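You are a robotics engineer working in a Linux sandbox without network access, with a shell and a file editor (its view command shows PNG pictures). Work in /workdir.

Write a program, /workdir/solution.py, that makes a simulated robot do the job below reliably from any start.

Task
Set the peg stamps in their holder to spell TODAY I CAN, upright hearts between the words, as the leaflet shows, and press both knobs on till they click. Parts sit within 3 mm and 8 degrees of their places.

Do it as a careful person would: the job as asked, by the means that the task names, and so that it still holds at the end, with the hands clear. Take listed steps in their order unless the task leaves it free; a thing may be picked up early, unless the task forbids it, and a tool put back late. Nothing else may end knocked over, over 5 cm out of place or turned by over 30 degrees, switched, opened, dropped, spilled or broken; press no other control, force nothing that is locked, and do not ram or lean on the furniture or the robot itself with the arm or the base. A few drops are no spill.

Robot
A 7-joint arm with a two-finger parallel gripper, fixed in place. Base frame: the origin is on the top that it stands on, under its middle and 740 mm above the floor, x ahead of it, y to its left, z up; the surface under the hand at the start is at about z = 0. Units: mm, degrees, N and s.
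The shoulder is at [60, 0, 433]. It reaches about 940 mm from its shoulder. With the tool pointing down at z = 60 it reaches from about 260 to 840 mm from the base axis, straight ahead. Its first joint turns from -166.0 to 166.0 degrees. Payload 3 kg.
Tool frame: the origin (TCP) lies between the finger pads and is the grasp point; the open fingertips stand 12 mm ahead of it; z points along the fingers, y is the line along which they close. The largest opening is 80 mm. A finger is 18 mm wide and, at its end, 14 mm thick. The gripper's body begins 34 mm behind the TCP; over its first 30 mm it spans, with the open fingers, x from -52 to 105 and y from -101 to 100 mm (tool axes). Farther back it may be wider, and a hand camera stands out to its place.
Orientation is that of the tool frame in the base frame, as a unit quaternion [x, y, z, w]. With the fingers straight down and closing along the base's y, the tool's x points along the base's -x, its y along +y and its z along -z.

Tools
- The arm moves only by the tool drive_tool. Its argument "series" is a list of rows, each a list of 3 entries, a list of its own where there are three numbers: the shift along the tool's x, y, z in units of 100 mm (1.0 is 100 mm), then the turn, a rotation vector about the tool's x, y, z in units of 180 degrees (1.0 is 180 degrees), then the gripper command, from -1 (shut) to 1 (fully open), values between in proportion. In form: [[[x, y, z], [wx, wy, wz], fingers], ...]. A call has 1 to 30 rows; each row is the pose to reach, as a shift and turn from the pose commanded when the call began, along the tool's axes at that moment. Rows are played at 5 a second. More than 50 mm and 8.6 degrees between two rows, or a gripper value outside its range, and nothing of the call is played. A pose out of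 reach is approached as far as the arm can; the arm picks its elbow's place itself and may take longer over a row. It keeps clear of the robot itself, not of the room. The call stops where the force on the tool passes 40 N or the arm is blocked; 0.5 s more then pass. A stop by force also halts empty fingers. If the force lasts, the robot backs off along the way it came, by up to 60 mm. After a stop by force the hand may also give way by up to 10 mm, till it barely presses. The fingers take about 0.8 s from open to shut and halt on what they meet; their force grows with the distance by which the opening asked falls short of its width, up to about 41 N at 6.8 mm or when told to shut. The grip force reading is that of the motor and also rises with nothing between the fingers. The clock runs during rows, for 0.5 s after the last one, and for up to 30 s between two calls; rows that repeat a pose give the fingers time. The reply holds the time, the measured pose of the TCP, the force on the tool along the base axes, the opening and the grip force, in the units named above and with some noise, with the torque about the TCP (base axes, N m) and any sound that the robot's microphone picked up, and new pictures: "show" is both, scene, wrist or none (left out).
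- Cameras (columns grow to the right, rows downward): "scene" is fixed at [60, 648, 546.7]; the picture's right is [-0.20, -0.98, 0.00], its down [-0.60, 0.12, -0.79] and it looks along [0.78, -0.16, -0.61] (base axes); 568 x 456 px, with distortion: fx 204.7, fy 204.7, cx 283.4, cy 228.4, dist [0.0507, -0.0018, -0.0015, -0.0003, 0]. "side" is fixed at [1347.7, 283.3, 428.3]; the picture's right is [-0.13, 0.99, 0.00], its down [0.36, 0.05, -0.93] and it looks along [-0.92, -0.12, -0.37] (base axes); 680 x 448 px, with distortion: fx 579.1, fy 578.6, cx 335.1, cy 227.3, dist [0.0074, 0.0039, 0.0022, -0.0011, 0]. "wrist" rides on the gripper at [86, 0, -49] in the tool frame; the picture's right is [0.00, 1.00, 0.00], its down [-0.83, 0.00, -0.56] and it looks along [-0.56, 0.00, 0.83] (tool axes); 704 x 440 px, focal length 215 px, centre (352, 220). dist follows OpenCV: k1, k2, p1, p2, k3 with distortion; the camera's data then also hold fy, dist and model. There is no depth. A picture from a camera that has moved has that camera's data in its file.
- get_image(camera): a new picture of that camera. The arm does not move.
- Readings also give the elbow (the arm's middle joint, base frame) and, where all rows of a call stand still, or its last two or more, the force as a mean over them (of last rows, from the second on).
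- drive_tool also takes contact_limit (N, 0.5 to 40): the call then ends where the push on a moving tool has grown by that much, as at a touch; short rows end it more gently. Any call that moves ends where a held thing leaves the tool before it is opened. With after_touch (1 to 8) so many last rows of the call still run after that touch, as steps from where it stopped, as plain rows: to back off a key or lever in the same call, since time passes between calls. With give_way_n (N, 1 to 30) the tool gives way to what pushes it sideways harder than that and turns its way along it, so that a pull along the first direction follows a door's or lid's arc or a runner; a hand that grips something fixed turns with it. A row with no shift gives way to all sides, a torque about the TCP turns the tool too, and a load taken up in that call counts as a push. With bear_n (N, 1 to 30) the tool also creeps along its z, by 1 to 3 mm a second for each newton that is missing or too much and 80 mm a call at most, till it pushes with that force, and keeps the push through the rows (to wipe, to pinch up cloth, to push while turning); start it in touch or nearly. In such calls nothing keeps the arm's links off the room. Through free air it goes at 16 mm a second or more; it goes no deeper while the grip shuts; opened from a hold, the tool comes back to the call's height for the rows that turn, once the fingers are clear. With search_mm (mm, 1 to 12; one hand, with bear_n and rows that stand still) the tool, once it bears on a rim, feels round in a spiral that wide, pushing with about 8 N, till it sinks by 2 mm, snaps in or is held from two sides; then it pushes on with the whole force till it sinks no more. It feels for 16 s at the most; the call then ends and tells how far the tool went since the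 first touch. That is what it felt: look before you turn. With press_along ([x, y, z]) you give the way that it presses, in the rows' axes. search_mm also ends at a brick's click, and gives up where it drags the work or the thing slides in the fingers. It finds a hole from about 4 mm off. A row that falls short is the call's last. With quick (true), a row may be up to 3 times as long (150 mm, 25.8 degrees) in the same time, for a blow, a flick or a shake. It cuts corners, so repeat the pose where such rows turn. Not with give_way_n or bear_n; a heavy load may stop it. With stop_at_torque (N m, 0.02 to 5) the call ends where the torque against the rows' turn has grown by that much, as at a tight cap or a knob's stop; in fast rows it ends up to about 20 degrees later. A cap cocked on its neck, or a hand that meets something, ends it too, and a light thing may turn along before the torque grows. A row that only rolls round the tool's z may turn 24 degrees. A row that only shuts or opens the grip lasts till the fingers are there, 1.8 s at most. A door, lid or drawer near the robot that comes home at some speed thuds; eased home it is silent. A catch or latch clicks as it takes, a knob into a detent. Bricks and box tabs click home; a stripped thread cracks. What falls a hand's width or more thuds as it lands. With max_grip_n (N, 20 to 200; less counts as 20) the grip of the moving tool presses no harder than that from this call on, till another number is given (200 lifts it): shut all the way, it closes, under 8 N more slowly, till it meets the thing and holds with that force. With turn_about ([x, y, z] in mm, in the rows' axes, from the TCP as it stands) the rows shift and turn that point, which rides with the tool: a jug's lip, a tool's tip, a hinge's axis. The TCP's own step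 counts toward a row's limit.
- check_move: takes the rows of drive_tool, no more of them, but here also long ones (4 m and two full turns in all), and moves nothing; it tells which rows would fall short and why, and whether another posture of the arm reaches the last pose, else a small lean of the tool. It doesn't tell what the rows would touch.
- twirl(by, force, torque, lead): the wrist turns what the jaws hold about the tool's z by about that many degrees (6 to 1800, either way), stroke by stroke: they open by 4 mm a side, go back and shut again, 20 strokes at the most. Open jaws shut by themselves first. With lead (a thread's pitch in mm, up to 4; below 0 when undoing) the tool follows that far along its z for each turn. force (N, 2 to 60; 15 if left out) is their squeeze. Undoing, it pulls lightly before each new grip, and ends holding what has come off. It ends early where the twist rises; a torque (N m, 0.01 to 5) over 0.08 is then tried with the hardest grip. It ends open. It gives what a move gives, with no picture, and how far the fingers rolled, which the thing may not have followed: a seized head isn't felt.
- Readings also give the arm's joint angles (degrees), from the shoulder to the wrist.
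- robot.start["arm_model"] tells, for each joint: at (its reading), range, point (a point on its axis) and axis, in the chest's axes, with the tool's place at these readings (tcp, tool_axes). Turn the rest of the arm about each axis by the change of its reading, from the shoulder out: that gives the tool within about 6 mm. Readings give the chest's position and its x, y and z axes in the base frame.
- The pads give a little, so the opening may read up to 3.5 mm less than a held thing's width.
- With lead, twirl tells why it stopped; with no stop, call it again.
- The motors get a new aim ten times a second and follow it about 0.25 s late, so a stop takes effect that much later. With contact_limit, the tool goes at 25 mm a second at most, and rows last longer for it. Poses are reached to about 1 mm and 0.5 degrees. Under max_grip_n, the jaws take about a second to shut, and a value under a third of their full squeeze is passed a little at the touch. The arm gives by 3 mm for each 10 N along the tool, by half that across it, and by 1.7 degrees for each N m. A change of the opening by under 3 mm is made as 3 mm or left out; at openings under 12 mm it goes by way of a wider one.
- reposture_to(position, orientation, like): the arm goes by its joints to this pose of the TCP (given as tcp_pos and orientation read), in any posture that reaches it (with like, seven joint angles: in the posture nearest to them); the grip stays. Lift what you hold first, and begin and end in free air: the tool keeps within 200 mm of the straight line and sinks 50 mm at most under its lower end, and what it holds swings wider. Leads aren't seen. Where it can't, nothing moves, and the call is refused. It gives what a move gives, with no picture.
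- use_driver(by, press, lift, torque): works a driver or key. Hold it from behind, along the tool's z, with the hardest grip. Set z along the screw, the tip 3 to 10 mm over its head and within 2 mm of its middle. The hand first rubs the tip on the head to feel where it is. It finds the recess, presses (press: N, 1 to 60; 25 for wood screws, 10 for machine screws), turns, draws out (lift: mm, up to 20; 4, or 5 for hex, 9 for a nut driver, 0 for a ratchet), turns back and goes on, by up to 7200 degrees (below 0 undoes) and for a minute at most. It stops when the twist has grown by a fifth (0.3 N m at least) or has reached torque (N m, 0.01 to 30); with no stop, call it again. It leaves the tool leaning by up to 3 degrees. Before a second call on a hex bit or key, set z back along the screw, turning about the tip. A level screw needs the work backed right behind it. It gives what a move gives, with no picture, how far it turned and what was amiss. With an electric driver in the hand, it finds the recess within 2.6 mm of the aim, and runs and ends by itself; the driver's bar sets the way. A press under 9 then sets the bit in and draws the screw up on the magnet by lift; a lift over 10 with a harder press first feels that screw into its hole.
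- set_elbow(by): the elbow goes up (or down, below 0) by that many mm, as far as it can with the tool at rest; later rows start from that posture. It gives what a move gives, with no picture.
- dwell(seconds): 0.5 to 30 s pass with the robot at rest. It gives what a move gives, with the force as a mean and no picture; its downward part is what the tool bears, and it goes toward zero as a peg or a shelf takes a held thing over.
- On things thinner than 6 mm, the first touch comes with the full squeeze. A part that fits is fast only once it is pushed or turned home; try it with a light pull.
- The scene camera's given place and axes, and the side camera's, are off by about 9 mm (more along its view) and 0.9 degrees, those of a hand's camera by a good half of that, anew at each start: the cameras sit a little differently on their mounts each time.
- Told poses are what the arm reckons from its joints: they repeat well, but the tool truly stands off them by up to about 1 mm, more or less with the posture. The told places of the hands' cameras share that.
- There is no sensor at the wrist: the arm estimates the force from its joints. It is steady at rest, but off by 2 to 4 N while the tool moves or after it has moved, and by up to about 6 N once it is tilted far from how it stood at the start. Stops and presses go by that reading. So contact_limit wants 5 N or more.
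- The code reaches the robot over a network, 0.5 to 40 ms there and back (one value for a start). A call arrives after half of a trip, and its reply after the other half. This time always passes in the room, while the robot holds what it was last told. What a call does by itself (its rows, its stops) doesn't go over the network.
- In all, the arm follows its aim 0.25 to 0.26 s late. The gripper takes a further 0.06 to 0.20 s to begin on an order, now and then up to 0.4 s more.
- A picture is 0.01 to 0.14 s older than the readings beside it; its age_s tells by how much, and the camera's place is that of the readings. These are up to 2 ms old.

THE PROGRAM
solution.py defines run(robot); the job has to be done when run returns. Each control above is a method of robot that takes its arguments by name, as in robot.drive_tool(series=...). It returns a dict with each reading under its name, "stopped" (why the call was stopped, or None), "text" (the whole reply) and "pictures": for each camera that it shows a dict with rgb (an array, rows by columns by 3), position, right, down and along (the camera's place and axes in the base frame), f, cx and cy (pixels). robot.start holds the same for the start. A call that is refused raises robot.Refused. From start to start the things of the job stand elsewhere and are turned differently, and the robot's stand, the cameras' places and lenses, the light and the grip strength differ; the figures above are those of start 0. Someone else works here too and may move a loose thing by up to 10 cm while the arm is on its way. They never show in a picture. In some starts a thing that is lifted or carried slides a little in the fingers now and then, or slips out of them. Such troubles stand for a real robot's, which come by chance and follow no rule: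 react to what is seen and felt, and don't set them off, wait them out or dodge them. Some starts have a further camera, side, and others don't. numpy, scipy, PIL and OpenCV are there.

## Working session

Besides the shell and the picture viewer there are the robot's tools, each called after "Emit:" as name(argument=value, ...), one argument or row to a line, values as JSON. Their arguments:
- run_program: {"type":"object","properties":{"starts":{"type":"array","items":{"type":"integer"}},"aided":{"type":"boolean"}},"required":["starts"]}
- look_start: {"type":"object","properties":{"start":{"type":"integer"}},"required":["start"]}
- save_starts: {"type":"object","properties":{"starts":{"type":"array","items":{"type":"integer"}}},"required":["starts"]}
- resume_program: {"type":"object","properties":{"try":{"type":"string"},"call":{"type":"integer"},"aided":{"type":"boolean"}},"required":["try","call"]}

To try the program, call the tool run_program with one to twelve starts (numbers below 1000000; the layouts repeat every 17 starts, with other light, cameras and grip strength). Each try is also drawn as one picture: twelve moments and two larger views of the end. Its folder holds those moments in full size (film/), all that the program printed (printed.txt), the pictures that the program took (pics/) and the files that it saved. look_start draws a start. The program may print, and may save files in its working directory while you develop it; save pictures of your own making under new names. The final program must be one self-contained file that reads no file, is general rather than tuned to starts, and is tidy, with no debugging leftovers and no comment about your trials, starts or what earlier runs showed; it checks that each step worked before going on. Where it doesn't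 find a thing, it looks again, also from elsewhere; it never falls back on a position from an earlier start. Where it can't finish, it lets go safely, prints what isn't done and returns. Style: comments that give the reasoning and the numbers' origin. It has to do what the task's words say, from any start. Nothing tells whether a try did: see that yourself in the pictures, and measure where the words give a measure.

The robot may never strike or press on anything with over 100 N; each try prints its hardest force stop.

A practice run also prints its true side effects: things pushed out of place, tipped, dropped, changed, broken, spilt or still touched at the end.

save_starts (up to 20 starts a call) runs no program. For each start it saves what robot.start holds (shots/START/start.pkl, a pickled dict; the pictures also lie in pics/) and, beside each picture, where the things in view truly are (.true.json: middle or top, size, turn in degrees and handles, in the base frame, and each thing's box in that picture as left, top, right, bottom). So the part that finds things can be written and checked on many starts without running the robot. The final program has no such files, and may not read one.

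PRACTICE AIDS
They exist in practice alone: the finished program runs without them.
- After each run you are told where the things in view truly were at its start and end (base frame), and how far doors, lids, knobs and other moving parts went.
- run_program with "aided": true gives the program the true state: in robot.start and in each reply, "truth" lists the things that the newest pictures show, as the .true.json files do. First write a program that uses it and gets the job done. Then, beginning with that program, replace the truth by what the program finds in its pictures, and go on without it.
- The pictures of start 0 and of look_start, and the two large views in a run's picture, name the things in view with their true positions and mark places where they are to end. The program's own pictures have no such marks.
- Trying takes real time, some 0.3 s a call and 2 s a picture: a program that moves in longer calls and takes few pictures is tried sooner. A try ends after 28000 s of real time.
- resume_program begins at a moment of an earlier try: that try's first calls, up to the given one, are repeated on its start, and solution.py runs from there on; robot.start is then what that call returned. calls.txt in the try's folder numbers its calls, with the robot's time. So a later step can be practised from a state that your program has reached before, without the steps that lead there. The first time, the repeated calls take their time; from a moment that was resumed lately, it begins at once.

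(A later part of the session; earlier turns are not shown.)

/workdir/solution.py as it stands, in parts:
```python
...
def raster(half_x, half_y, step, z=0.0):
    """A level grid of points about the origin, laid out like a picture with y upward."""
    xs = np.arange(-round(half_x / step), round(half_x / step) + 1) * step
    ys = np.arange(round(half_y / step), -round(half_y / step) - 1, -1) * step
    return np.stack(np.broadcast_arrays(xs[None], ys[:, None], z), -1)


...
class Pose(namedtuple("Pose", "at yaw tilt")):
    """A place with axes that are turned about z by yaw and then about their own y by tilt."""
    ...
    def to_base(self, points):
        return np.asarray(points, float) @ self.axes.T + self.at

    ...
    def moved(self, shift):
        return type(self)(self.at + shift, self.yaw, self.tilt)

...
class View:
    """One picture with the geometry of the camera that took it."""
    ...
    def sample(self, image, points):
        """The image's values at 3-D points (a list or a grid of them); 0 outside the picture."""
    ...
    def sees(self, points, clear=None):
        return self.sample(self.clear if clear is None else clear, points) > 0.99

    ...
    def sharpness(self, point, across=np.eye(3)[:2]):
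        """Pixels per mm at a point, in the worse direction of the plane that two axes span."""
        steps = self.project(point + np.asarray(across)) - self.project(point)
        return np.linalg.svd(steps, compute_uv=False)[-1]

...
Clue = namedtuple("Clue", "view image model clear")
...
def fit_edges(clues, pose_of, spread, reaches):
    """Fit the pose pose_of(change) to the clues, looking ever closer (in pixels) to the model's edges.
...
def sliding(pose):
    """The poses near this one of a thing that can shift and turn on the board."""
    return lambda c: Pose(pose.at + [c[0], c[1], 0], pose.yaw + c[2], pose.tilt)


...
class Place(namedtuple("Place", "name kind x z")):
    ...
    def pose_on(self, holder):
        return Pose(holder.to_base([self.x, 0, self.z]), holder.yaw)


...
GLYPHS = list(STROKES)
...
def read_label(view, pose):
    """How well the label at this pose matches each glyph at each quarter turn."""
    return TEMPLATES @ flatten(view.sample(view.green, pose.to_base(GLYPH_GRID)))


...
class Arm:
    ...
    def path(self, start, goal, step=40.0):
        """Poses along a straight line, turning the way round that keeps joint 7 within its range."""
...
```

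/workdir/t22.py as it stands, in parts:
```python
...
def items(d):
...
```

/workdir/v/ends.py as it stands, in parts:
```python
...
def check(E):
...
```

Emit:
run_program(
  starts=[213,214,215,216,217,218,219,220,221,222,223,224],
)

```text
start 213: the program ran to its end; ended at 483 s after 355 calls; force stops 0; side effects: none; picture: runs/025_start213/film.png
truly, at the start (base frame, mm): stamp holder middle [494.0, -230.0, 19.0], turned -1.0 degrees; letter t stamp middle [739.0, -281.0, 22.0], turned 81.0 degrees; letter o stamp middle [245.0, -209.0, 22.0], turned 3.0 degrees; letter d stamp middle [321.0, -351.0, 22.0], turned 89.0 degrees; letter a stamp middle [828.0, -352.0, 22.0], turned -126.0 degrees; letter y stamp middle [241.0, -349.0, 22.0], turned -1.0 degrees; heart stamp middle [166.0, -263.0, 22.0], turned -54.0 degrees; letter i stamp middle [813.0, -293.0, 22.0], turned 4.0 degrees; heart stamp middle [661.0, -360.0, 22.0], turned -1.0 degrees; letter c stamp middle [243.0, -279.0, 22.0], turned -91.0 degrees; letter a stamp middle [183.0, -202.0, 22.0], turned -15.0 degrees; letter n stamp middle [745.0, -222.0, 22.0], turned -5.0 degrees; holder knob middle [431.0, -354.0, 22.0], turned -1.0 degrees; holder knob middle [551.0, -357.0, 22.0], turned -1.0 degrees; prompt stamp leaflet middle [450.0, 58.0, 133.0], turned 7.0 degrees; stamping board middle [494.0, -265.0, 3.0], turned -1.0 degrees
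truly, at the end (base frame, mm): stamp holder middle [495.0, -230.0, 19.0], turned -1.0 degrees; letter t stamp middle [369.0, -227.0, 23.0], turned -2.0 degrees; letter o stamp middle [394.0, -228.0, 23.0], turned -1.0 degrees; letter d stamp middle [420.0, -228.0, 23.0], turned -1.0 degrees; letter a stamp middle [595.0, -233.0, 23.0], turned -1.0 degrees; letter y stamp middle [469.0, -229.0, 23.0], turned -1.0 degrees; heart stamp middle [544.0, -231.0, 23.0], turned -1.0 degrees; letter i stamp middle [520.0, -230.0, 23.0], turned -2.0 degrees; heart stamp middle [494.0, -230.0, 23.0], turned -1.0 degrees; letter c stamp middle [569.0, -232.0, 23.0], turned -2.0 degrees; letter a stamp middle [444.0, -229.0, 23.0], turned -1.0 degrees; letter n stamp middle [619.0, -234.0, 23.0], turned -1.0 degrees; holder knob middle [333.0, -226.0, 38.0], turned 74.0 degrees; holder knob middle [656.0, -234.0, 38.0], turned -9.0 degrees; letter b stamp middle [171.0, -347.0, 22.0], turned -1.0 degrees; stamping board middle [494.0, -265.0, 3.0], turned -1.0 degrees
Looking again: the stamp is not seen in its place.
Done: the holder reads TODAY I CAN and both knobs have clicked.

start 214: the program ran to its end; ended at 625 s after 403 calls; force stops 0; side effects: none; picture: runs/025_start214/film.png
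truly, at the start (base frame, mm): stamp holder middle [437.0, 326.0, 19.0], turned 42.0 degrees; letter t stamp middle [660.0, 452.0, 22.0], turned 42.0 degrees; letter o stamp middle [224.0, 172.0, 22.0], turned 34.0 degrees; letter d stamp middle [394.0, 119.0, 22.0], turned 132.0 degrees; letter a stamp middle [759.0, 446.0, 22.0], turned 36.0 degrees; letter y stamp middle [330.0, 81.0, 22.0], turned 72.0 degrees; heart stamp middle [250.0, 67.0, 22.0], turned -78.0 degrees; letter i stamp middle [712.0, 498.0, 22.0], turned 47.0 degrees; heart stamp middle [646.0, 370.0, 22.0], turned 56.0 degrees; letter c stamp middle [288.0, 118.0, 22.0], turned -48.0 degrees; letter a stamp middle [189.0, 123.0, 22.0], turned 45.0 degrees; letter n stamp middle [613.0, 504.0, 22.0], turned 38.0 degrees; holder knob middle [476.0, 192.0, 22.0], turned 42.0 degrees; holder knob middle [565.0, 273.0, 22.0], turned 42.0 degrees; stamping board middle [461.0, 299.0, 3.0], turned 42.0 degrees; letter b stamp middle [283.0, 19.0, 22.0], turned 42.0 degrees
truly, at the end (base frame, mm): stamp holder middle [439.0, 324.0, 19.0], turned 42.0 degrees; letter t stamp middle [345.0, 241.0, 23.0], turned 42.0 degrees; letter o stamp middle [364.0, 258.0, 23.0], turned 42.0 degrees; letter d stamp middle [382.0, 274.0, 23.0], turned 42.0 degrees; letter a stamp middle [513.0, 391.0, 23.0], turned 41.0 degrees; letter y stamp middle [420.0, 307.0, 23.0], turned 41.0 degrees; heart stamp middle [476.0, 357.0, 23.0], turned 42.0 degrees; letter i stamp middle [457.0, 340.0, 23.0], turned 42.0 degrees; heart stamp middle [438.0, 324.0, 23.0], turned 42.0 degrees; letter c stamp middle [495.0, 374.0, 23.0], turned 42.0 degrees; letter a stamp middle [401.0, 291.0, 23.0], turned 42.0 degrees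; letter n stamp middle [532.0, 407.0, 23.0], turned 42.0 degrees; holder knob middle [317.0, 216.0, 38.0], turned 62.0 degrees; holder knob middle [560.0, 431.0, 38.0], turned 70.0 degrees; letter b stamp middle [283.0, 19.0, 22.0], turned 42.0 degrees; stamping board middle [461.0, 300.0, 3.0], turned 42.0 degrees
Done: the holder reads TODAY I CAN and both knobs have clicked.

start 215: the program ran to its end; ended at 502 s after 357 calls; force stops 0; side effects: none; picture: runs/025_start215/film.png
truly, at the start (base frame, mm): stamp holder middle [547.0, 133.0, 19.0], turned 180.0 degrees; letter t stamp middle [297.0, 189.0, 22.0], turned 180.0 degrees; letter o stamp middle [797.0, 117.0, 22.0], turned -176.0 degrees; letter d stamp middle [717.0, 258.0, 22.0], turned -90.0 degrees; letter a stamp middle [227.0, 259.0, 22.0], turned 174.0 degrees; letter y stamp middle [797.0, 257.0, 22.0], turned 180.0 degrees; heart stamp middle [867.0, 187.0, 22.0], turned 0.0 degrees; letter i stamp middle [246.0, 202.0, 22.0], turned -136.0 degrees; heart stamp middle [377.0, 259.0, 22.0], turned 180.0 degrees; letter c stamp middle [797.0, 187.0, 22.0], turned 90.0 degrees; letter a stamp middle [884.0, 125.0, 22.0], turned -85.0 degrees; letter n stamp middle [297.0, 119.0, 22.0], turned 176.0 degrees; holder knob middle [574.0, 246.0, 22.0], turned -169.0 degrees; holder knob middle [487.0, 258.0, 22.0], turned 180.0 degrees; letter e stamp middle [297.0, 259.0, 22.0], turned -173.0 degrees; stamping board middle [547.0, 168.0, 3.0], turned 180.0 degrees
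truly, at the end (base frame, mm): stamp holder middle [546.0, 133.0, 19.0], turned 180.0 degrees; letter t stamp middle [672.0, 132.0, 23.0], turned 180.0 degrees; letter o stamp middle [646.0, 133.0, 23.0], turned 180.0 degrees; letter d stamp middle [622.0, 133.0, 23.0], turned 180.0 degrees; letter a stamp middle [447.0, 133.0, 23.0], turned 180.0 degrees; letter y stamp middle [571.0, 133.0, 23.0], turned 180.0 degrees; heart stamp middle [497.0, 133.0, 23.0], turned 180.0 degrees; letter i stamp middle [521.0, 133.0, 23.0], turned 180.0 degrees; heart stamp middle [546.0, 133.0, 23.0], turned 180.0 degrees; letter c stamp middle [471.0, 133.0, 23.0], turned 180.0 degrees; letter a stamp middle [597.0, 133.0, 23.0], turned 179.0 degrees; letter n stamp middle [421.0, 133.0, 23.0], turned -180.0 degrees; holder knob middle [708.0, 133.0, 38.0], turned -122.0 degrees; holder knob middle [384.0, 134.0, 38.0], turned 152.0 degrees; letter r stamp middle [227.0, 119.0, 22.0], turned 180.0 degrees; letter e stamp middle [297.0, 259.0, 22.0], turned -173.0 degrees
Looking again: the A is not where it was.
Looking again: the stamp is not seen in its place.
Done: the holder reads TODAY I CAN and both knobs have clicked.

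start 216: the program ran to its end; ended at 434 s after 315 calls; force stops 0; side effects: none; picture: runs/025_start216/film.png
truly, at the start (base frame, mm): stamp holder middle [507.0, -219.0, 19.0], turned 134.0 degrees; letter t stamp middle [371.0, -1.0, 22.0], turned 134.0 degrees; letter o stamp middle [671.0, -408.0, 22.0], turned 138.0 degrees; letter d stamp middle [718.0, -267.0, 22.0], turned 42.0 degrees; letter a stamp middle [373.0, 98.0, 22.0], turned 128.0 degrees; letter y stamp middle [766.0, -326.0, 22.0], turned -53.0 degrees; heart stamp middle [770.0, -409.0, 22.0], turned -46.0 degrees; letter i stamp middle [323.0, 49.0, 22.0], turned 139.0 degrees; heart stamp middle [477.0, -10.0, 22.0], turned 134.0 degrees; letter c stamp middle [718.0, -372.0, 22.0], turned -97.0 degrees; letter a stamp middle [720.0, -458.0, 22.0], turned 137.0 degrees; letter n stamp middle [321.0, -50.0, 22.0], turned 130.0 degrees; holder knob middle [638.0, -174.0, 22.0], turned 134.0 degrees; holder knob middle [565.0, -104.0, 22.0], turned 160.0 degrees; prompt stamp leaflet middle [244.0, -367.0, 133.0], turned 146.0 degrees; stamping board middle [532.0, -194.0, 3.0], turned 134.0 degrees
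truly, at the end (base frame, mm): stamp holder middle [505.0, -219.0, 19.0], turned 134.0 degrees; letter t stamp middle [592.0, -309.0, 23.0], turned 134.0 degrees; letter o stamp middle [575.0, -291.0, 23.0], turned 134.0 degrees; letter d stamp middle [558.0, -273.0, 23.0], turned 134.0 degrees; letter a stamp middle [437.0, -147.0, 23.0], turned 134.0 degrees; letter y stamp middle [523.0, -237.0, 23.0], turned 134.0 degrees; heart stamp middle [471.0, -183.0, 23.0], turned 134.0 degrees; letter i stamp middle [489.0, -201.0, 23.0], turned 133.0 degrees; heart stamp middle [506.0, -219.0, 23.0], turned 134.0 degrees; letter c stamp middle [453.0, -165.0, 23.0], turned 134.0 degrees; letter a stamp middle [540.0, -255.0, 23.0], turned 134.0 degrees; letter n stamp middle [419.0, -129.0, 23.0], turned 134.0 degrees; holder knob middle [617.0, -336.0, 38.0], turned 127.0 degrees; holder knob middle [394.0, -102.0, 38.0], turned 141.0 degrees; letter r stamp middle [273.0, 0.0, 22.0], turned 134.0 degrees; letter e stamp middle [422.0, 48.0, 22.0], turned 141.0 degrees
Done: the holder reads TODAY I CAN and both knobs have clicked.

start 217: the program ran to its end; ended at 502 s after 359 calls; force stops 0; side effects: none; picture: runs/025_start217/film.png
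truly, at the start (base frame, mm): stamp holder middle [512.0, -183.0, 19.0], turned -1.0 degrees; letter t stamp middle [762.0, -223.0, 22.0], turned -24.0 degrees; letter o stamp middle [253.0, -150.0, 22.0], turned 118.0 degrees; letter d stamp middle [341.0, -306.0, 22.0], turned 89.0 degrees; letter a stamp middle [846.0, -295.0, 22.0], turned -80.0 degrees; letter y stamp middle [261.0, -305.0, 22.0], turned -1.0 degrees; heart stamp middle [173.0, -217.0, 22.0], turned -19.0 degrees; letter i stamp middle [832.0, -242.0, 22.0], turned 4.0 degrees; heart stamp middle [681.0, -310.0, 22.0], turned -1.0 degrees; letter c stamp middle [262.0, -235.0, 22.0], turned -91.0 degrees; letter a stamp middle [173.0, -168.0, 22.0], turned 27.0 degrees; letter n stamp middle [762.0, -171.0, 22.0], turned -5.0 degrees; holder knob middle [436.0, -289.0, 22.0], turned -74.0 degrees; holder knob middle [571.0, -308.0, 22.0], turned -1.0 degrees; prompt stamp leaflet middle [507.0, 133.0, 133.0], turned -7.0 degrees; stamping board middle [512.0, -218.0, 3.0], turned -1.0 degrees
truly, at the end (base frame, mm): stamp holder middle [512.0, -183.0, 19.0], turned -1.0 degrees; letter t stamp middle [387.0, -181.0, 23.0], turned 0.0 degrees; letter o stamp middle [412.0, -181.0, 23.0], turned 179.0 degrees; letter d stamp middle [438.0, -182.0, 23.0], turned -1.0 degrees; letter a stamp middle [613.0, -184.0, 23.0], turned -1.0 degrees; letter y stamp middle [488.0, -182.0, 23.0], turned -1.0 degrees; heart stamp middle [563.0, -183.0, 23.0], turned -1.0 degrees; letter i stamp middle [538.0, -183.0, 23.0], turned -1.0 degrees; heart stamp middle [512.0, -183.0, 23.0], turned -1.0 degrees; letter c stamp middle [588.0, -184.0, 23.0], turned -1.0 degrees; letter a stamp middle [462.0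, -182.0, 23.0], turned 0.0 degrees; letter n stamp middle [637.0, -184.0, 23.0], turned 0.0 degrees; holder knob middle [350.0, -181.0, 38.0], turned 159.0 degrees; holder knob middle [674.0, -185.0, 38.0], turned -7.0 degrees; letter b stamp middle [191.0, -304.0, 22.0], turned -1.0 degrees; stamping board middle [512.0, -218.0, 3.0], turned -1.0 degrees
Done: the holder reads TODAY I CAN and both knobs have clicked.

start 218: the program ran to its end; ended at 433 s after 320 calls; force stops 0; side effects: none; picture: runs/025_start218/film.png
truly, at the start (base frame, mm): stamp holder middle [483.0, -265.0, 19.0], turned 135.0 degrees; letter t stamp middle [344.0, -50.0, 22.0], turned 135.0 degrees; letter o stamp middle [650.0, -451.0, 22.0], turned 139.0 degrees; letter d stamp middle [691.0, -295.0, 22.0], turned -135.0 degrees; letter a stamp middle [343.0, 49.0, 22.0], turned 129.0 degrees; letter y stamp middle [738.0, -365.0, 22.0], turned 51.0 degrees; heart stamp middle [744.0, -467.0, 22.0], turned 178.0 degrees; letter i stamp middle [300.0, -13.0, 22.0], turned 41.0 degrees; heart stamp middle [436.0, -46.0, 22.0], turned 141.0 degrees; letter c stamp middle [699.0, -402.0, 22.0], turned 45.0 degrees; letter a stamp middle [699.0, -501.0, 22.0], turned 138.0 degrees; letter n stamp middle [294.0, -99.0, 22.0], turned 131.0 degrees; holder knob middle [592.0, -220.0, 22.0], turned 80.0 degrees; holder knob middle [528.0, -134.0, 22.0], turned 135.0 degrees; letter e stamp middle [393.0, 0.0, 22.0], turned 142.0 degrees; letter r stamp middle [245.0, -50.0, 22.0], turned 135.0 degrees
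truly, at the end (base frame, mm): stamp holder middle [483.0, -265.0, 19.0], turned 135.0 degrees; letter t stamp middle [571.0, -353.0, 23.0], turned 135.0 degrees; letter o stamp middle [553.0, -335.0, 23.0], turned 135.0 degrees; letter d stamp middle [536.0, -317.0, 23.0], turned 136.0 degrees; letter a stamp middle [411.0, -194.0, 23.0], turned 135.0 degrees; letter y stamp middle [500.0, -282.0, 23.0], turned 135.0 degrees; heart stamp middle [447.0, -229.0, 23.0], turned 135.0 degrees; letter i stamp middle [465.0, -246.0, 23.0], turned -45.0 degrees; heart stamp middle [482.0, -265.0, 23.0], turned 135.0 degrees; letter c stamp middle [429.0, -211.0, 23.0], turned 136.0 degrees; letter a stamp middle [518.0, -299.0, 23.0], turned 135.0 degrees; letter n stamp middle [394.0, -176.0, 23.0], turned 136.0 degrees; holder knob middle [598.0, -379.0, 38.0], turned 92.0 degrees; holder knob middle [368.0, -150.0, 38.0], turned 119.0 degrees; letter e stamp middle [393.0, 0.0, 22.0], turned 142.0 degrees; letter r stamp middle [245.0, -50.0, 22.0], turned 135.0 degrees
Done: the holder reads TODAY I CAN and both knobs have clicked.

start 219: the program ran to its end; ended at 504 s after 344 calls; force stops 0; side effects: none; picture: runs/025_start219/film.png
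truly, at the start (base frame, mm): stamp holder middle [404.0, -260.0, 19.0], turned 0.0 degrees; letter t stamp middle [654.0, -314.0, 22.0], turned 0.0 degrees; letter o stamp middle [134.0, -244.0, 22.0], turned -141.0 degrees; letter d stamp middle [234.0, -385.0, 22.0], turned 90.0 degrees; letter a stamp middle [741.0, -365.0, 22.0], turned 126.0 degrees; letter y stamp middle [152.0, -368.0, 22.0], turned 116.0 degrees; heart stamp middle [84.0, -315.0, 22.0], turned -180.0 degrees; letter i stamp middle [724.0, -314.0, 22.0], turned 5.0 degrees; heart stamp middle [574.0, -385.0, 22.0], turned 0.0 degrees; letter c stamp middle [144.0, -297.0, 22.0], turned 24.0 degrees; letter a stamp middle [84.0, -245.0, 22.0], turned 3.0 degrees; letter n stamp middle [654.0, -244.0, 22.0], turned -4.0 degrees; holder knob middle [331.0, -369.0, 22.0], turned -18.0 degrees; holder knob middle [464.0, -385.0, 22.0], turned 0.0 degrees; letter b stamp middle [84.0, -385.0, 22.0], turned 0.0 degrees
truly, at the end (base frame, mm): stamp holder middle [404.0, -257.0, 19.0], turned 0.0 degrees; letter t stamp middle [279.0, -258.0, 23.0], turned 0.0 degrees; letter o stamp middle [303.0, -258.0, 23.0], turned -180.0 degrees; letter d stamp middle [329.0, -258.0, 23.0], turned 0.0 degrees; letter a stamp middle [503.0, -257.0, 23.0], turned 0.0 degrees; letter y stamp middle [378.0, -257.0, 23.0], turned 0.0 degrees; heart stamp middle [453.0, -257.0, 23.0], turned 0.0 degrees; letter i stamp middle [429.0, -257.0, 23.0], turned 1.0 degrees; heart stamp middle [403.0, -257.0, 23.0], turned 0.0 degrees; letter c stamp middle [479.0, -257.0, 23.0], turned 0.0 degrees; letter a stamp middle [354.0, -258.0, 23.0], turned 1.0 degrees; letter n stamp middle [528.0, -256.0, 23.0],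 turned 0.0 degrees; holder knob middle [242.0, -258.0, 38.0], turned 10.0 degrees; holder knob middle [566.0, -257.0, 38.0], turned -6.0 degrees; letter b stamp middle [84.0, -385.0, 22.0], turned 0.0 degrees; stamping board middle [404.0, -295.0, 3.0], turned 0.0 degrees
Done: the holder reads TODAY I CAN and both knobs have clicked.

start 220: the program ran to its end; ended at 484 s after 341 calls; force stops 0; side effects: none; picture: runs/025_start220/film.png
truly, at the start (base frame, mm): stamp holder middle [449.0, -310.0, 19.0], turned -43.0 degrees; letter t stamp middle [318.0, -101.0, 22.0], turned 138.0 degrees; letter o stamp middle [641.0, -489.0, 22.0], turned 142.0 degrees; letter d stamp middle [676.0, -332.0, 22.0], turned -132.0 degrees; letter a stamp middle [314.0, -2.0, 22.0], turned 132.0 degrees; letter y stamp middle [735.0, -386.0, 22.0], turned 138.0 degrees; heart stamp middle [740.0, -485.0, 22.0], turned -42.0 degrees; letter i stamp middle [267.0, -70.0, 22.0], turned -23.0 degrees; heart stamp middle [425.0, -103.0, 22.0], turned 138.0 degrees; letter c stamp middle [668.0, -444.0, 22.0], turned 73.0 degrees; letter a stamp middle [694.0, -512.0, 22.0], turned -116.0 degrees; letter n stamp middle [263.0, -133.0, 22.0], turned -77.0 degrees; holder knob middle [595.0, -258.0, 22.0], turned 138.0 degrees; holder knob middle [506.0, -177.0, 22.0], turned 138.0 degrees; prompt stamp leaflet middle [160.0, -396.0, 133.0], turned 138.0 degrees; letter r stamp middle [220.0, -105.0, 22.0], turned 138.0 degrees
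truly, at the end (base frame, mm): stamp holder middle [449.0, -310.0, 19.0], turned -43.0 degrees; letter t stamp middle [540.0, -396.0, 23.0], turned 137.0 degrees; letter o stamp middle [522.0, -379.0, 23.0], turned 137.0 degrees; letter d stamp middle [503.0, -362.0, 23.0], turned 137.0 degrees; letter a stamp middle [376.0, -242.0, 23.0], turned 137.0 degrees; letter y stamp middle [467.0, -328.0, 23.0], turned 137.0 degrees; heart stamp middle [412.0, -276.0, 23.0], turned 137.0 degrees; letter i stamp middle [430.0, -293.0, 23.0], turned -44.0 degrees; heart stamp middle [448.0, -310.0, 23.0], turned 137.0 degrees; letter c stamp middle [394.0, -259.0, 23.0], turned 137.0 degrees; letter a stamp middle [484.0, -345.0, 23.0], turned 136.0 degrees; letter n stamp middle [357.0, -225.0, 23.0], turned -43.0 degrees; holder knob middle [566.0, -422.0, 38.0], turned 137.0 degrees; holder knob middle [331.0, -199.0, 38.0], turned 113.0 degrees; letter e stamp middle [366.0, -49.0, 22.0], turned 145.0 degrees; letter r stamp middle [220.0, -105.0, 22.0], turned 138.0 degrees
Done: the holder reads TODAY I CAN and both knobs have clicked.

start 221: the program ran to its end; ended at 535 s after 365 calls; force stops 0; side effects: none; picture: runs/025_start221/film.png
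truly, at the start (base frame, mm): stamp holder middle [527.0, 105.0, 19.0], turned -178.0 degrees; letter t stamp middle [276.0, 152.0, 22.0], turned -178.0 degrees; letter o stamp middle [778.0, 97.0, 22.0], turned -174.0 degrees; letter d stamp middle [693.0, 235.0, 22.0], turned -88.0 degrees; letter a stamp middle [204.0, 220.0, 22.0], turned 176.0 degrees; letter y stamp middle [773.0, 237.0, 22.0], turned -178.0 degrees; heart stamp middle [846.0, 169.0, 22.0], turned 2.0 degrees; letter i stamp middle [206.0, 150.0, 22.0], turned -173.0 degrees; heart stamp middle [354.0, 224.0, 22.0], turned -178.0 degrees; letter c stamp middle [776.0, 167.0, 22.0], turned 92.0 degrees; letter a stamp middle [848.0, 99.0, 22.0], turned -175.0 degrees; letter n stamp middle [271.0, 98.0, 22.0], turned -65.0 degrees; holder knob middle [584.0, 231.0, 22.0], turned -178.0 degrees; holder knob middle [464.0, 228.0, 22.0], turned -178.0 degrees; letter e stamp middle [274.0, 222.0, 22.0], turned -171.0 degrees; letter r stamp middle [208.0, 80.0, 22.0], turned -178.0 degrees
truly, at the end (base frame, mm): stamp holder middle [526.0, 103.0, 19.0], turned -179.0 degrees; letter t stamp middle [652.0, 106.0, 23.0], turned -179.0 degrees; letter o stamp middle [626.0, 105.0, 23.0], turned -179.0 degrees; letter d stamp middle [602.0, 104.0, 23.0], turned -179.0 degrees; letter a stamp middle [426.0, 101.0, 23.0], turned -179.0 degrees; letter y stamp middle [551.0, 104.0, 23.0], turned -179.0 degrees; heart stamp middle [477.0, 102.0, 23.0], turned -179.0 degrees; letter i stamp middle [501.0, 103.0, 23.0], turned -179.0 degrees; heart stamp middle [526.0, 104.0, 23.0], turned -179.0 degrees; letter c stamp middle [452.0, 101.0, 23.0], turned -179.0 degrees; letter a stamp middle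 [576.0, 105.0, 23.0], turned -179.0 degrees; letter n stamp middle [401.0, 100.0, 23.0], turned 1.0 degrees; holder knob middle [688.0, 107.0, 38.0], turned -165.0 degrees; holder knob middle [364.0, 99.0, 38.0], turned -170.0 degrees; letter e stamp middle [274.0, 222.0, 22.0], turned -171.0 degrees; letter r stamp middle [208.0, 80.0, 22.0], turned -178.0 degrees
Done: the holder reads TODAY I CAN and both knobs have clicked.

start 222: the program ran to its end; ended at 474 s after 331 calls; force stops 0; side effects: none; picture: runs/025_start222/film.png
truly, at the start (base frame, mm): stamp holder middle [555.0, 112.0, 19.0], turned 178.0 degrees; letter t stamp middle [296.0, 164.0, 22.0], turned -93.0 degrees; letter o stamp middle [793.0, 95.0, 22.0], turned 86.0 degrees; letter d stamp middle [702.0, 232.0, 22.0], turned -90.0 degrees; letter a stamp middle [239.0, 245.0, 22.0], turned 172.0 degrees; letter y stamp middle [812.0, 237.0, 22.0], turned 48.0 degrees; heart stamp middle [877.0, 158.0, 22.0], turned -2.0 degrees; letter i stamp middle [237.0, 175.0, 22.0], turned -177.0 degrees; heart stamp middle [389.0, 241.0, 22.0], turned 178.0 degrees; letter c stamp middle [807.0, 160.0, 22.0], turned 88.0 degrees; letter a stamp middle [875.0, 88.0, 22.0], turned -179.0 degrees; letter n stamp middle [305.0, 104.0, 22.0], turned 174.0 degrees; holder knob middle [591.0, 224.0, 22.0], turned 65.0 degrees; holder knob middle [499.0, 238.0, 22.0], turned 178.0 degrees; letter e stamp middle [309.0, 243.0, 22.0], turned -175.0 degrees; stamping board middle [556.0, 147.0, 3.0], turned 178.0 degrees
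truly, at the end (base frame, mm): stamp holder middle [555.0, 111.0, 19.0], turned 178.0 degrees; letter t stamp middle [680.0, 108.0, 23.0], turned 179.0 degrees; letter o stamp middle [655.0, 109.0, 23.0], turned 179.0 degrees; letter d stamp middle [629.0, 109.0, 23.0], turned 179.0 degrees; letter a stamp middle [455.0, 114.0, 23.0], turned 178.0 degrees; letter y stamp middle [580.0, 110.0, 23.0], turned 178.0 degrees; heart stamp middle [505.0, 113.0, 23.0], turned 178.0 degrees; letter i stamp middle [530.0, 112.0, 23.0], turned 179.0 degrees; heart stamp middle [555.0, 111.0, 23.0], turned 178.0 degrees; letter c stamp middle [479.0, 114.0, 23.0], turned 178.0 degrees; letter a stamp middle [605.0, 110.0, 23.0], turned 179.0 degrees; letter n stamp middle [430.0, 115.0, 23.0], turned 179.0 degrees; holder knob middle [716.0, 106.0, 38.0], turned 51.0 degrees; holder knob middle [393.0, 116.0, 38.0], turned 161.0 degrees; letter r stamp middle [235.0, 105.0, 22.0], turned 178.0 degrees; letter e stamp middle [309.0, 243.0, 22.0], turned -175.0 degrees
Done: the holder reads TODAY I CAN and both knobs have clicked.

start 223: the program ran to its end; ended at 464 s after 314 calls; force stops 0; side effects: none; picture: runs/025_start223/film.png
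truly, at the start (base frame, mm): stamp holder middle [538.0, 129.0, 19.0], turned 178.0 degrees; letter t stamp middle [290.0, 193.0, 22.0], turned 178.0 degrees; letter o stamp middle [787.0, 105.0, 22.0], turned -178.0 degrees; letter d stamp middle [714.0, 262.0, 22.0], turned -95.0 degrees; letter a stamp middle [222.0, 265.0, 22.0], turned 172.0 degrees; letter y stamp middle [792.0, 245.0, 22.0], turned 178.0 degrees; heart stamp middle [859.0, 173.0, 22.0], turned -2.0 degrees; letter i stamp middle [220.0, 196.0, 22.0], turned -177.0 degrees; heart stamp middle [362.0, 279.0, 22.0], turned 62.0 degrees; letter c stamp middle [789.0, 175.0, 22.0], turned 88.0 degrees; letter a stamp middle [846.0, 112.0, 22.0], turned -122.0 degrees; letter n stamp middle [287.0, 123.0, 22.0], turned 174.0 degrees; holder knob middle [568.0, 263.0, 22.0], turned -106.0 degrees; holder knob middle [482.0, 256.0, 22.0], turned 178.0 degrees; prompt stamp leaflet middle [586.0, -154.0, 133.0], turned -180.0 degrees
truly, at the end (base frame, mm): stamp holder middle [538.0, 129.0, 19.0], turned 178.0 degrees; letter t stamp middle [663.0, 124.0, 23.0], turned 178.0 degrees; letter o stamp middle [638.0, 126.0, 23.0], turned 178.0 degrees; letter d stamp middle [612.0, 126.0, 23.0], turned 178.0 degrees; letter a stamp middle [438.0, 132.0, 23.0], turned 178.0 degrees; letter y stamp middle [563.0, 128.0, 23.0], turned 178.0 degrees; heart stamp middle [488.0, 131.0, 23.0], turned 178.0 degrees; letter i stamp middle [513.0, 130.0, 23.0], turned 178.0 degrees; heart stamp middle [537.0, 129.0, 23.0], turned 178.0 degrees; letter c stamp middle [463.0, 132.0, 23.0], turned 178.0 degrees; letter a stamp middle [588.0, 128.0, 23.0], turned 178.0 degrees; letter n stamp middle [413.0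, 134.0, 23.0], turned 178.0 degrees; holder knob middle [700.0, 123.0, 38.0], turned -117.0 degrees; holder knob middle [376.0, 135.0, 38.0], turned 161.0 degrees; letter r stamp middle [217.0, 126.0, 22.0], turned 178.0 degrees; letter e stamp middle [292.0, 263.0, 22.0], turned -175.0 degrees
Done: the holder reads TODAY I CAN and both knobs have clicked.

start 224: the program ran to its end; ended at 644 s after 440 calls; force stops 0; side effects: none; picture: runs/025_start224/film.png
truly, at the start (base frame, mm): stamp holder middle [426.0, 334.0, 19.0], turned 46.0 degrees; letter t stamp middle [624.0, 475.0, 22.0], turned -173.0 degrees; letter o stamp middle [241.0, 166.0, 22.0], turned 50.0 degrees; letter d stamp middle [384.0, 112.0, 22.0], turned -121.0 degrees; letter a stamp middle [739.0, 477.0, 22.0], turned 40.0 degrees; letter y stamp middle [342.0, 68.0, 22.0], turned 46.0 degrees; heart stamp middle [243.0, 67.0, 22.0], turned -134.0 degrees; letter i stamp middle [689.0, 525.0, 22.0], turned 51.0 degrees; heart stamp middle [634.0, 369.0, 22.0], turned 46.0 degrees; letter c stamp middle [267.0, 116.0, 22.0], turned -22.0 degrees; letter a stamp middle [186.0, 104.0, 22.0], turned -127.0 degrees; letter n stamp middle [590.0, 524.0, 22.0], turned 42.0 degrees; holder knob middle [474.0, 204.0, 22.0], turned 46.0 degrees; holder knob middle [567.0, 304.0, 22.0], turned -176.0 degrees; stamping board middle [451.0, 310.0, 3.0], turned 46.0 degrees; letter e stamp middle [690.0, 426.0, 22.0], turned 53.0 degrees
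truly, at the end (base frame, mm): stamp holder middle [427.0, 334.0, 19.0], turned 46.0 degrees; letter t stamp middle [340.0, 245.0, 23.0], turned 46.0 degrees; letter o stamp middle [357.0, 263.0, 23.0], turned 46.0 degrees; letter d stamp middle [375.0, 281.0, 23.0], turned 46.0 degrees; letter a stamp middle [497.0, 406.0, 23.0], turned 46.0 degrees; letter y stamp middle [410.0, 316.0, 23.0], turned 46.0 degrees; heart stamp middle [462.0, 370.0, 23.0], turned 46.0 degrees; letter i stamp middle [444.0, 353.0, 23.0], turned 46.0 degrees; heart stamp middle [427.0, 334.0, 23.0], turned 47.0 degrees; letter c stamp middle [480.0, 388.0, 23.0], turned 46.0 degrees; letter a stamp middle [391.0, 298.0, 23.0], turned 46.0 degrees; letter n stamp middle [514.0, 424.0, 23.0], turned 46.0 degrees; holder knob middle [314.0, 218.0, 38.0], turned 70.0 degrees; holder knob middle [539.0, 451.0, 38.0], turned -165.0 degrees; letter b stamp middle [293.0, 18.0, 22.0], turned 46.0 degrees; stamping board middle [451.0, 310.0, 3.0], turned 46.0 degrees
Taking stock again: the pictures of the holder do not agree.
Done: the holder reads TODAY I CAN and both knobs have clicked.
```

```bash
cd /workdir && cat > v/ends2.py <<'EOF'
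from ends import check
check({
213:"495 -230 19 -1|369 -227 23 -2|394 -228 23 -1|420 -228 23 -1|595 -233 23 -1|469 -229 23 -1|544 -231 23 -1|520 -230 23 -2|494 -230 23 -1|569 -232 23 -2|444 -229 23 -1|619 -234 23 -1|333 -226 38 0|656 -234 38 0",
214:"439 324 19 42|345 241 23 42|364 258 23 42|382 274 23 42|513 391 23 41|420 307 23 41|476 357 23 42|457 340 23 42|438 324 23 42|495 374 23 42|401 291 23 42|532 407 23 42|317 216 38 0|560 431 38 0",
215:"546 133 19 180|672 132 23 180|646 133 23 180|622 133 23 180|447 133 23 180|571 133 23 180|497 133 23 180|521 133 23 180|546 133 23 180|471 133 23 180|597 133 23 179|421 133 23 -180|708 133 38 0|384 134 38 0",
216:"505 -219 19 134|592 -309 23 134|575 -291 23 134|558 -273 23 134|437 -147 23 134|523 -237 23 134|471 -183 23 134|489 -201 23 133|506 -219 23 134|453 -165 23 134|540 -255 23 134|419 -129 23 134|617 -336 38 0|394 -102 38 0",
217:"512 -183 19 -1|387 -181 23 0|412 -181 23 179|438 -182 23 -1|613 -184 23 -1|488 -182 23 -1|563 -183 23 -1|538 -183 23 -1|512 -183 23 -1|588 -184 23 -1|462 -182 23 0|637 -184 23 0|350 -181 38 0|674 -185 38 0",
218:"483 -265 19 135|571 -353 23 135|553 -335 23 135|536 -317 23 136|411 -194 23 135|500 -282 23 135|447 -229 23 135|465 -246 23 -45|482 -265 23 135|429 -211 23 136|518 -299 23 135|394 -176 23 136|598 -379 38 0|368 -150 38 0",
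219:"404 -257 19 0|279 -258 23 0|303 -258 23 -180|329 -258 23 0|503 -257 23 0|378 -257 23 0|453 -257 23 0|429 -257 23 1|403 -257 23 0|479 -257 23 0|354 -258 23 1|528 -256 23 0|242 -258 38 0|566 -257 38 0",
220:"449 -310 19 137|540 -396 23 137|522 -379 23 137|503 -362 23 137|376 -242 23 137|467 -328 23 137|412 -276 23 137|430 -293 23 -44|448 -310 23 137|394 -259 23 137|484 -345 23 136|357 -225 23 -43|566 -422 38 0|331 -199 38 0",
221:"526 103 19 -179|652 106 23 -179|626 105 23 -179|602 104 23 -179|426 101 23 -179|551 104 23 -179|477 102 23 -179|501 103 23 -179|526 104 23 -179|452 101 23 -179|576 105 23 -179|401 100 23 1|688 107 38 0|364 99 38 0",
222:"555 111 19 178|680 108 23 179|655 109 23 179|629 109 23 179|455 114 23 178|580 110 23 178|505 113 23 178|530 112 23 179|555 111 23 178|479 114 23 178|605 110 23 179|430 115 23 179|716 106 38 0|393 116 38 0",
223:"538 129 19 178|663 124 23 178|638 126 23 178|612 126 23 178|438 132 23 178|563 128 23 178|488 131 23 178|513 130 23 178|537 129 23 178|463 132 23 178|588 128 23 178|413 134 23 178|700 123 38 0|376 135 38 0",
224:"427 334 19 46|340 245 23 46|357 263 23 46|375 281 23 46|497 406 23 46|410 316 23 46|462 370 23 46|444 353 23 46|427 334 23 47|480 388 23 46|391 298 23 46|514 424 23 46|314 218 38 0|539 451 38 0",
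})
EOF
cd v && python3 ends2.py; cd ..; md5sum solution.py runs/025_start224/solution.py
for d in runs/024_* runs/025_*; do echo $d $(grep -ci 'snap\|click' $d/calls.txt) $(grep -ci 'thud' $d/calls.txt); done; head -5 runs/025_start220/calls.txt; ls runs/025_start220/pics | tail -12; grep -h -v Done runs/024_*/printed.txt runs/025_*/printed.txt | sort | uniq -c
```

```text
213 TODAY*I*CAN stamp off 2.1 knob off 1.5 yaw 1 {np.float64(23.0)} {np.float64(38.0)} half-turned: []
214 TODAY*I*CAN stamp off 1.3 knob off 1.7 yaw 1 {np.float64(23.0)} {np.float64(38.0)} half-turned: []
215 TODAY*I*CAN stamp off 1.4 knob off 1.0 yaw 1 {np.float64(23.0)} {np.float64(38.0)} half-turned: []
216 TODAY*I*CAN stamp off 1.5 knob off 1.6 yaw 1 {np.float64(23.0)} {np.float64(38.0)} half-turned: []
217 TODAY*I*CAN stamp off 1.3 knob off 0.8 yaw 1 {np.float64(23.0)} {np.float64(38.0)} half-turned: ['O']
218 TODAY*I*CAN stamp off 1.4 knob off 0.7 yaw 1 {np.float64(23.0)} {np.float64(38.0)} half-turned: ['I']
219 TODAY*I*CAN stamp off 1.4 knob off 1.0 yaw 1 {np.float64(23.0)} {np.float64(38.0)} half-turned: ['O']
220 TODAY*I*CAN stamp off 1.8 knob off 2.1 yaw 1 {np.float64(23.0)} {np.float64(38.0)} half-turned: ['I', 'N']
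221 TODAY*I*CAN stamp off 1.3 knob off 1.2 yaw 0 {np.float64(23.0)} {np.float64(38.0)} half-turned: ['N']
222 TODAY*I*CAN stamp off 1.5 knob off 1.1 yaw 1 {np.float64(23.0)} {np.float64(38.0)} half-turned: []
223 TODAY*I*CAN stamp off 1.0 knob off 0.4 yaw 0 {np.float64(23.0)} {np.float64(38.0)} half-turned: []
224 TODAY*I*CAN stamp off 1.3 knob off 0.7 yaw 1 {np.float64(23.0)} {np.float64(38.0)} half-turned: []
bb79a72267a4f151f6f14eb4cb503fbf  solution.py
bb79a72267a4f151f6f14eb4cb503fbf  runs/025_start224/solution.py
runs/024_start201 0 0
runs/024_start202 0 0
runs/024_start203 0 0
runs/024_start204 0 0
runs/024_start205 0 0
runs/024_start206 0 0
runs/024_start207 0 0
runs/024_start208 0 0
runs/024_start209 0 0
runs/024_start210 0 0
runs/024_start211 0 0
runs/024_start212 0 0
runs/025_start213 0 0
runs/025_start214 0 0
runs/025_start215 0 0
runs/025_start216 0 0
runs/025_start217 0 0
runs/025_start218 0 0
runs/025_start219 0 0
runs/025_start220 0 0
runs/025_start221 0 0
runs/025_start222 0 0
runs/025_start223 0 0
runs/025_start224 0 0
1 0.1 s get_image
2 2.9 s drive_tool
3 4.2 s drive_tool
4 5.5 s reposture_to
5 7.5 s drive_tool
354_wrist.json
354_wrist.png
358_wrist.json
358_wrist.png
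367_wrist.json
367_wrist.png
374_wrist.json
374_wrist.png
377_wrist.json
377_wrist.png
382_wrist.json
382_wrist.png
      1 Looking again: the A is not where it was.
      1 Looking again: the N is not where it was.
      1 Looking again: the part has slipped out of the fingers.
     10 Looking again: the stamp is not seen in its place.
      1 Taking stock again: the pictures of the holder do not agree.
```

```bash
cd /workdir && cat > v/half.py <<'EOF'
import sys, json, glob, numpy as np, cv2
sys.path.insert(0, "/workdir")
import solution as S
# holder's true end pose (x, y, reading yaw) and which letters are half-turned
R = {"024_start201":(480,-265,135,""),"024_start202":(404,-259,0,"O"),"024_start203":(449,-311,137,"IN"),"024_start204":(527,103,-179,"N"),
"024_start205":(555,112,178,""),"024_start206":(538,129,178,""),"024_start207":(427,333,45,""),"024_start208":(501,-242,131,"I"),
"024_start209":(508,202,-179,""),"024_start210":(497,-254,135,""),"024_start211":(533,124,175,""),"024_start212":(523,222,177,""),
"025_start213":(495,-230,-1,""),"025_start214":(439,324,42,""),"025_start215":(546,133,180,""),"025_start216":(505,-219,134,""),
"025_start217":(512,-183,-1,"O"),"025_start218":(483,-265,135,"I"),"025_start219":(404,-257,0,"O"),"025_start220":(449,-310,137,"IN"),
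"025_start221":(526,103,-179,"N"),"025_start222":(555,111,178,""),"025_start223":(538,129,178,""),"025_start224":(427,334,46,"")}
G = S.raster(13, 13, 0.125)
acc = {}
for run,(x,y,yaw,half) in R.items():
    holder = S.Pose([x,y,22],yaw)
    files = sorted(glob.glob(f"/workdir/runs/{run}/pics/*_wrist.png"))[-14:]
    for f in files:
        d = json.load(open(f[:-4]+".json")); d = d.get("camera", d)
        d["rgb"] = cv2.imread(f)[..., ::-1]
        v = S.View(d)
        for hole in S.HOLES:
            if hole.name not in "ION": continue
            best = None
            for dx in (-6,-3,0,3,6):
              for dy in (-6,-3,0,3,6):
                p = hole.pose_on(holder).moved([dx,dy,0])
                if v.sharpness(p.at) < 1.0 or not v.sees(p.to_base(S.raster(14,14,14))).all(): continue
                m = S.read_label(v,p)[S.GLYPHS.index(hole.name),0]
                if best is None or m > best[0]: best = (m,p)
            if not best or best[0] < 0.4: continue
            p0 = best[1]
            pose, share = S.fit_edges([S.Clue(v, v.blue, S.LABEL_EDGES, v.clear)], lambda c: S.sliding(p0)(c).moved([0,0,c[3]]), [3,3,5,5], (3,2,1.5))
            if share < 0.9 or S.read_label(v,pose)[S.GLYPHS.index(hole.name),0] < 0.8: continue
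            patch = v.sample(v.rgb, pose.to_base(G)); patch = patch/np.percentile(patch[30:-30,30:-30],85,axis=(0,1))
            acc.setdefault((hole.name, hole.name in half), []).append(patch)
rows = []
for turned in (False, True):
    row = []
    for n in "OIN":
        m = np.mean(acc[(n,turned)],0); row.append(m)
        ink = np.clip(0.6-m[34:-34,34:-34,1],0,None); g = G[34:-34,34:-34]
        print(n, "half-turned" if turned else "nominal", len(acc[(n,turned)]), "ink centre mm", np.round((ink[...,None]*g).sum((0,1))[:2]/ink.sum(),2))
    rows.append(np.hstack(row))
cv2.imwrite("/workdir/v/half.png", np.clip(np.vstack(rows)[...,::-1]*220,0,255).astype(np.uint8))
EOF
python3 v/half.py
```

```text
O nominal 15 ink centre mm [-0.15  0.23]
I nominal 22 ink centre mm [-0.14 -0.07]
N nominal 27 ink centre mm [-0.02  0.01]
O half-turned 2 ink centre mm [ 0.46 -0.16]
I half-turned 2 ink centre mm [ 0.08 -0.03]
N half-turned 5 ink centre mm [ 0.43 -0.13]
```

View /workdir/v/half.png

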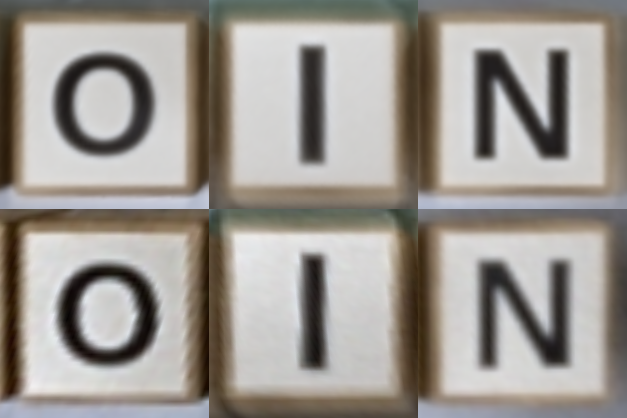

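View /workdir/runs/025_start220/pics/374_wrist.png

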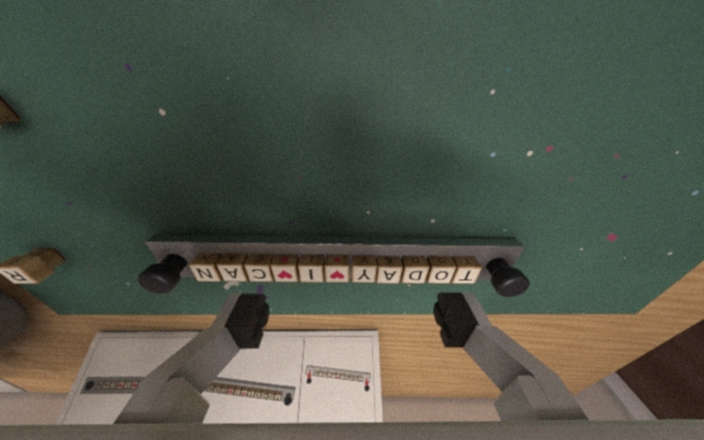

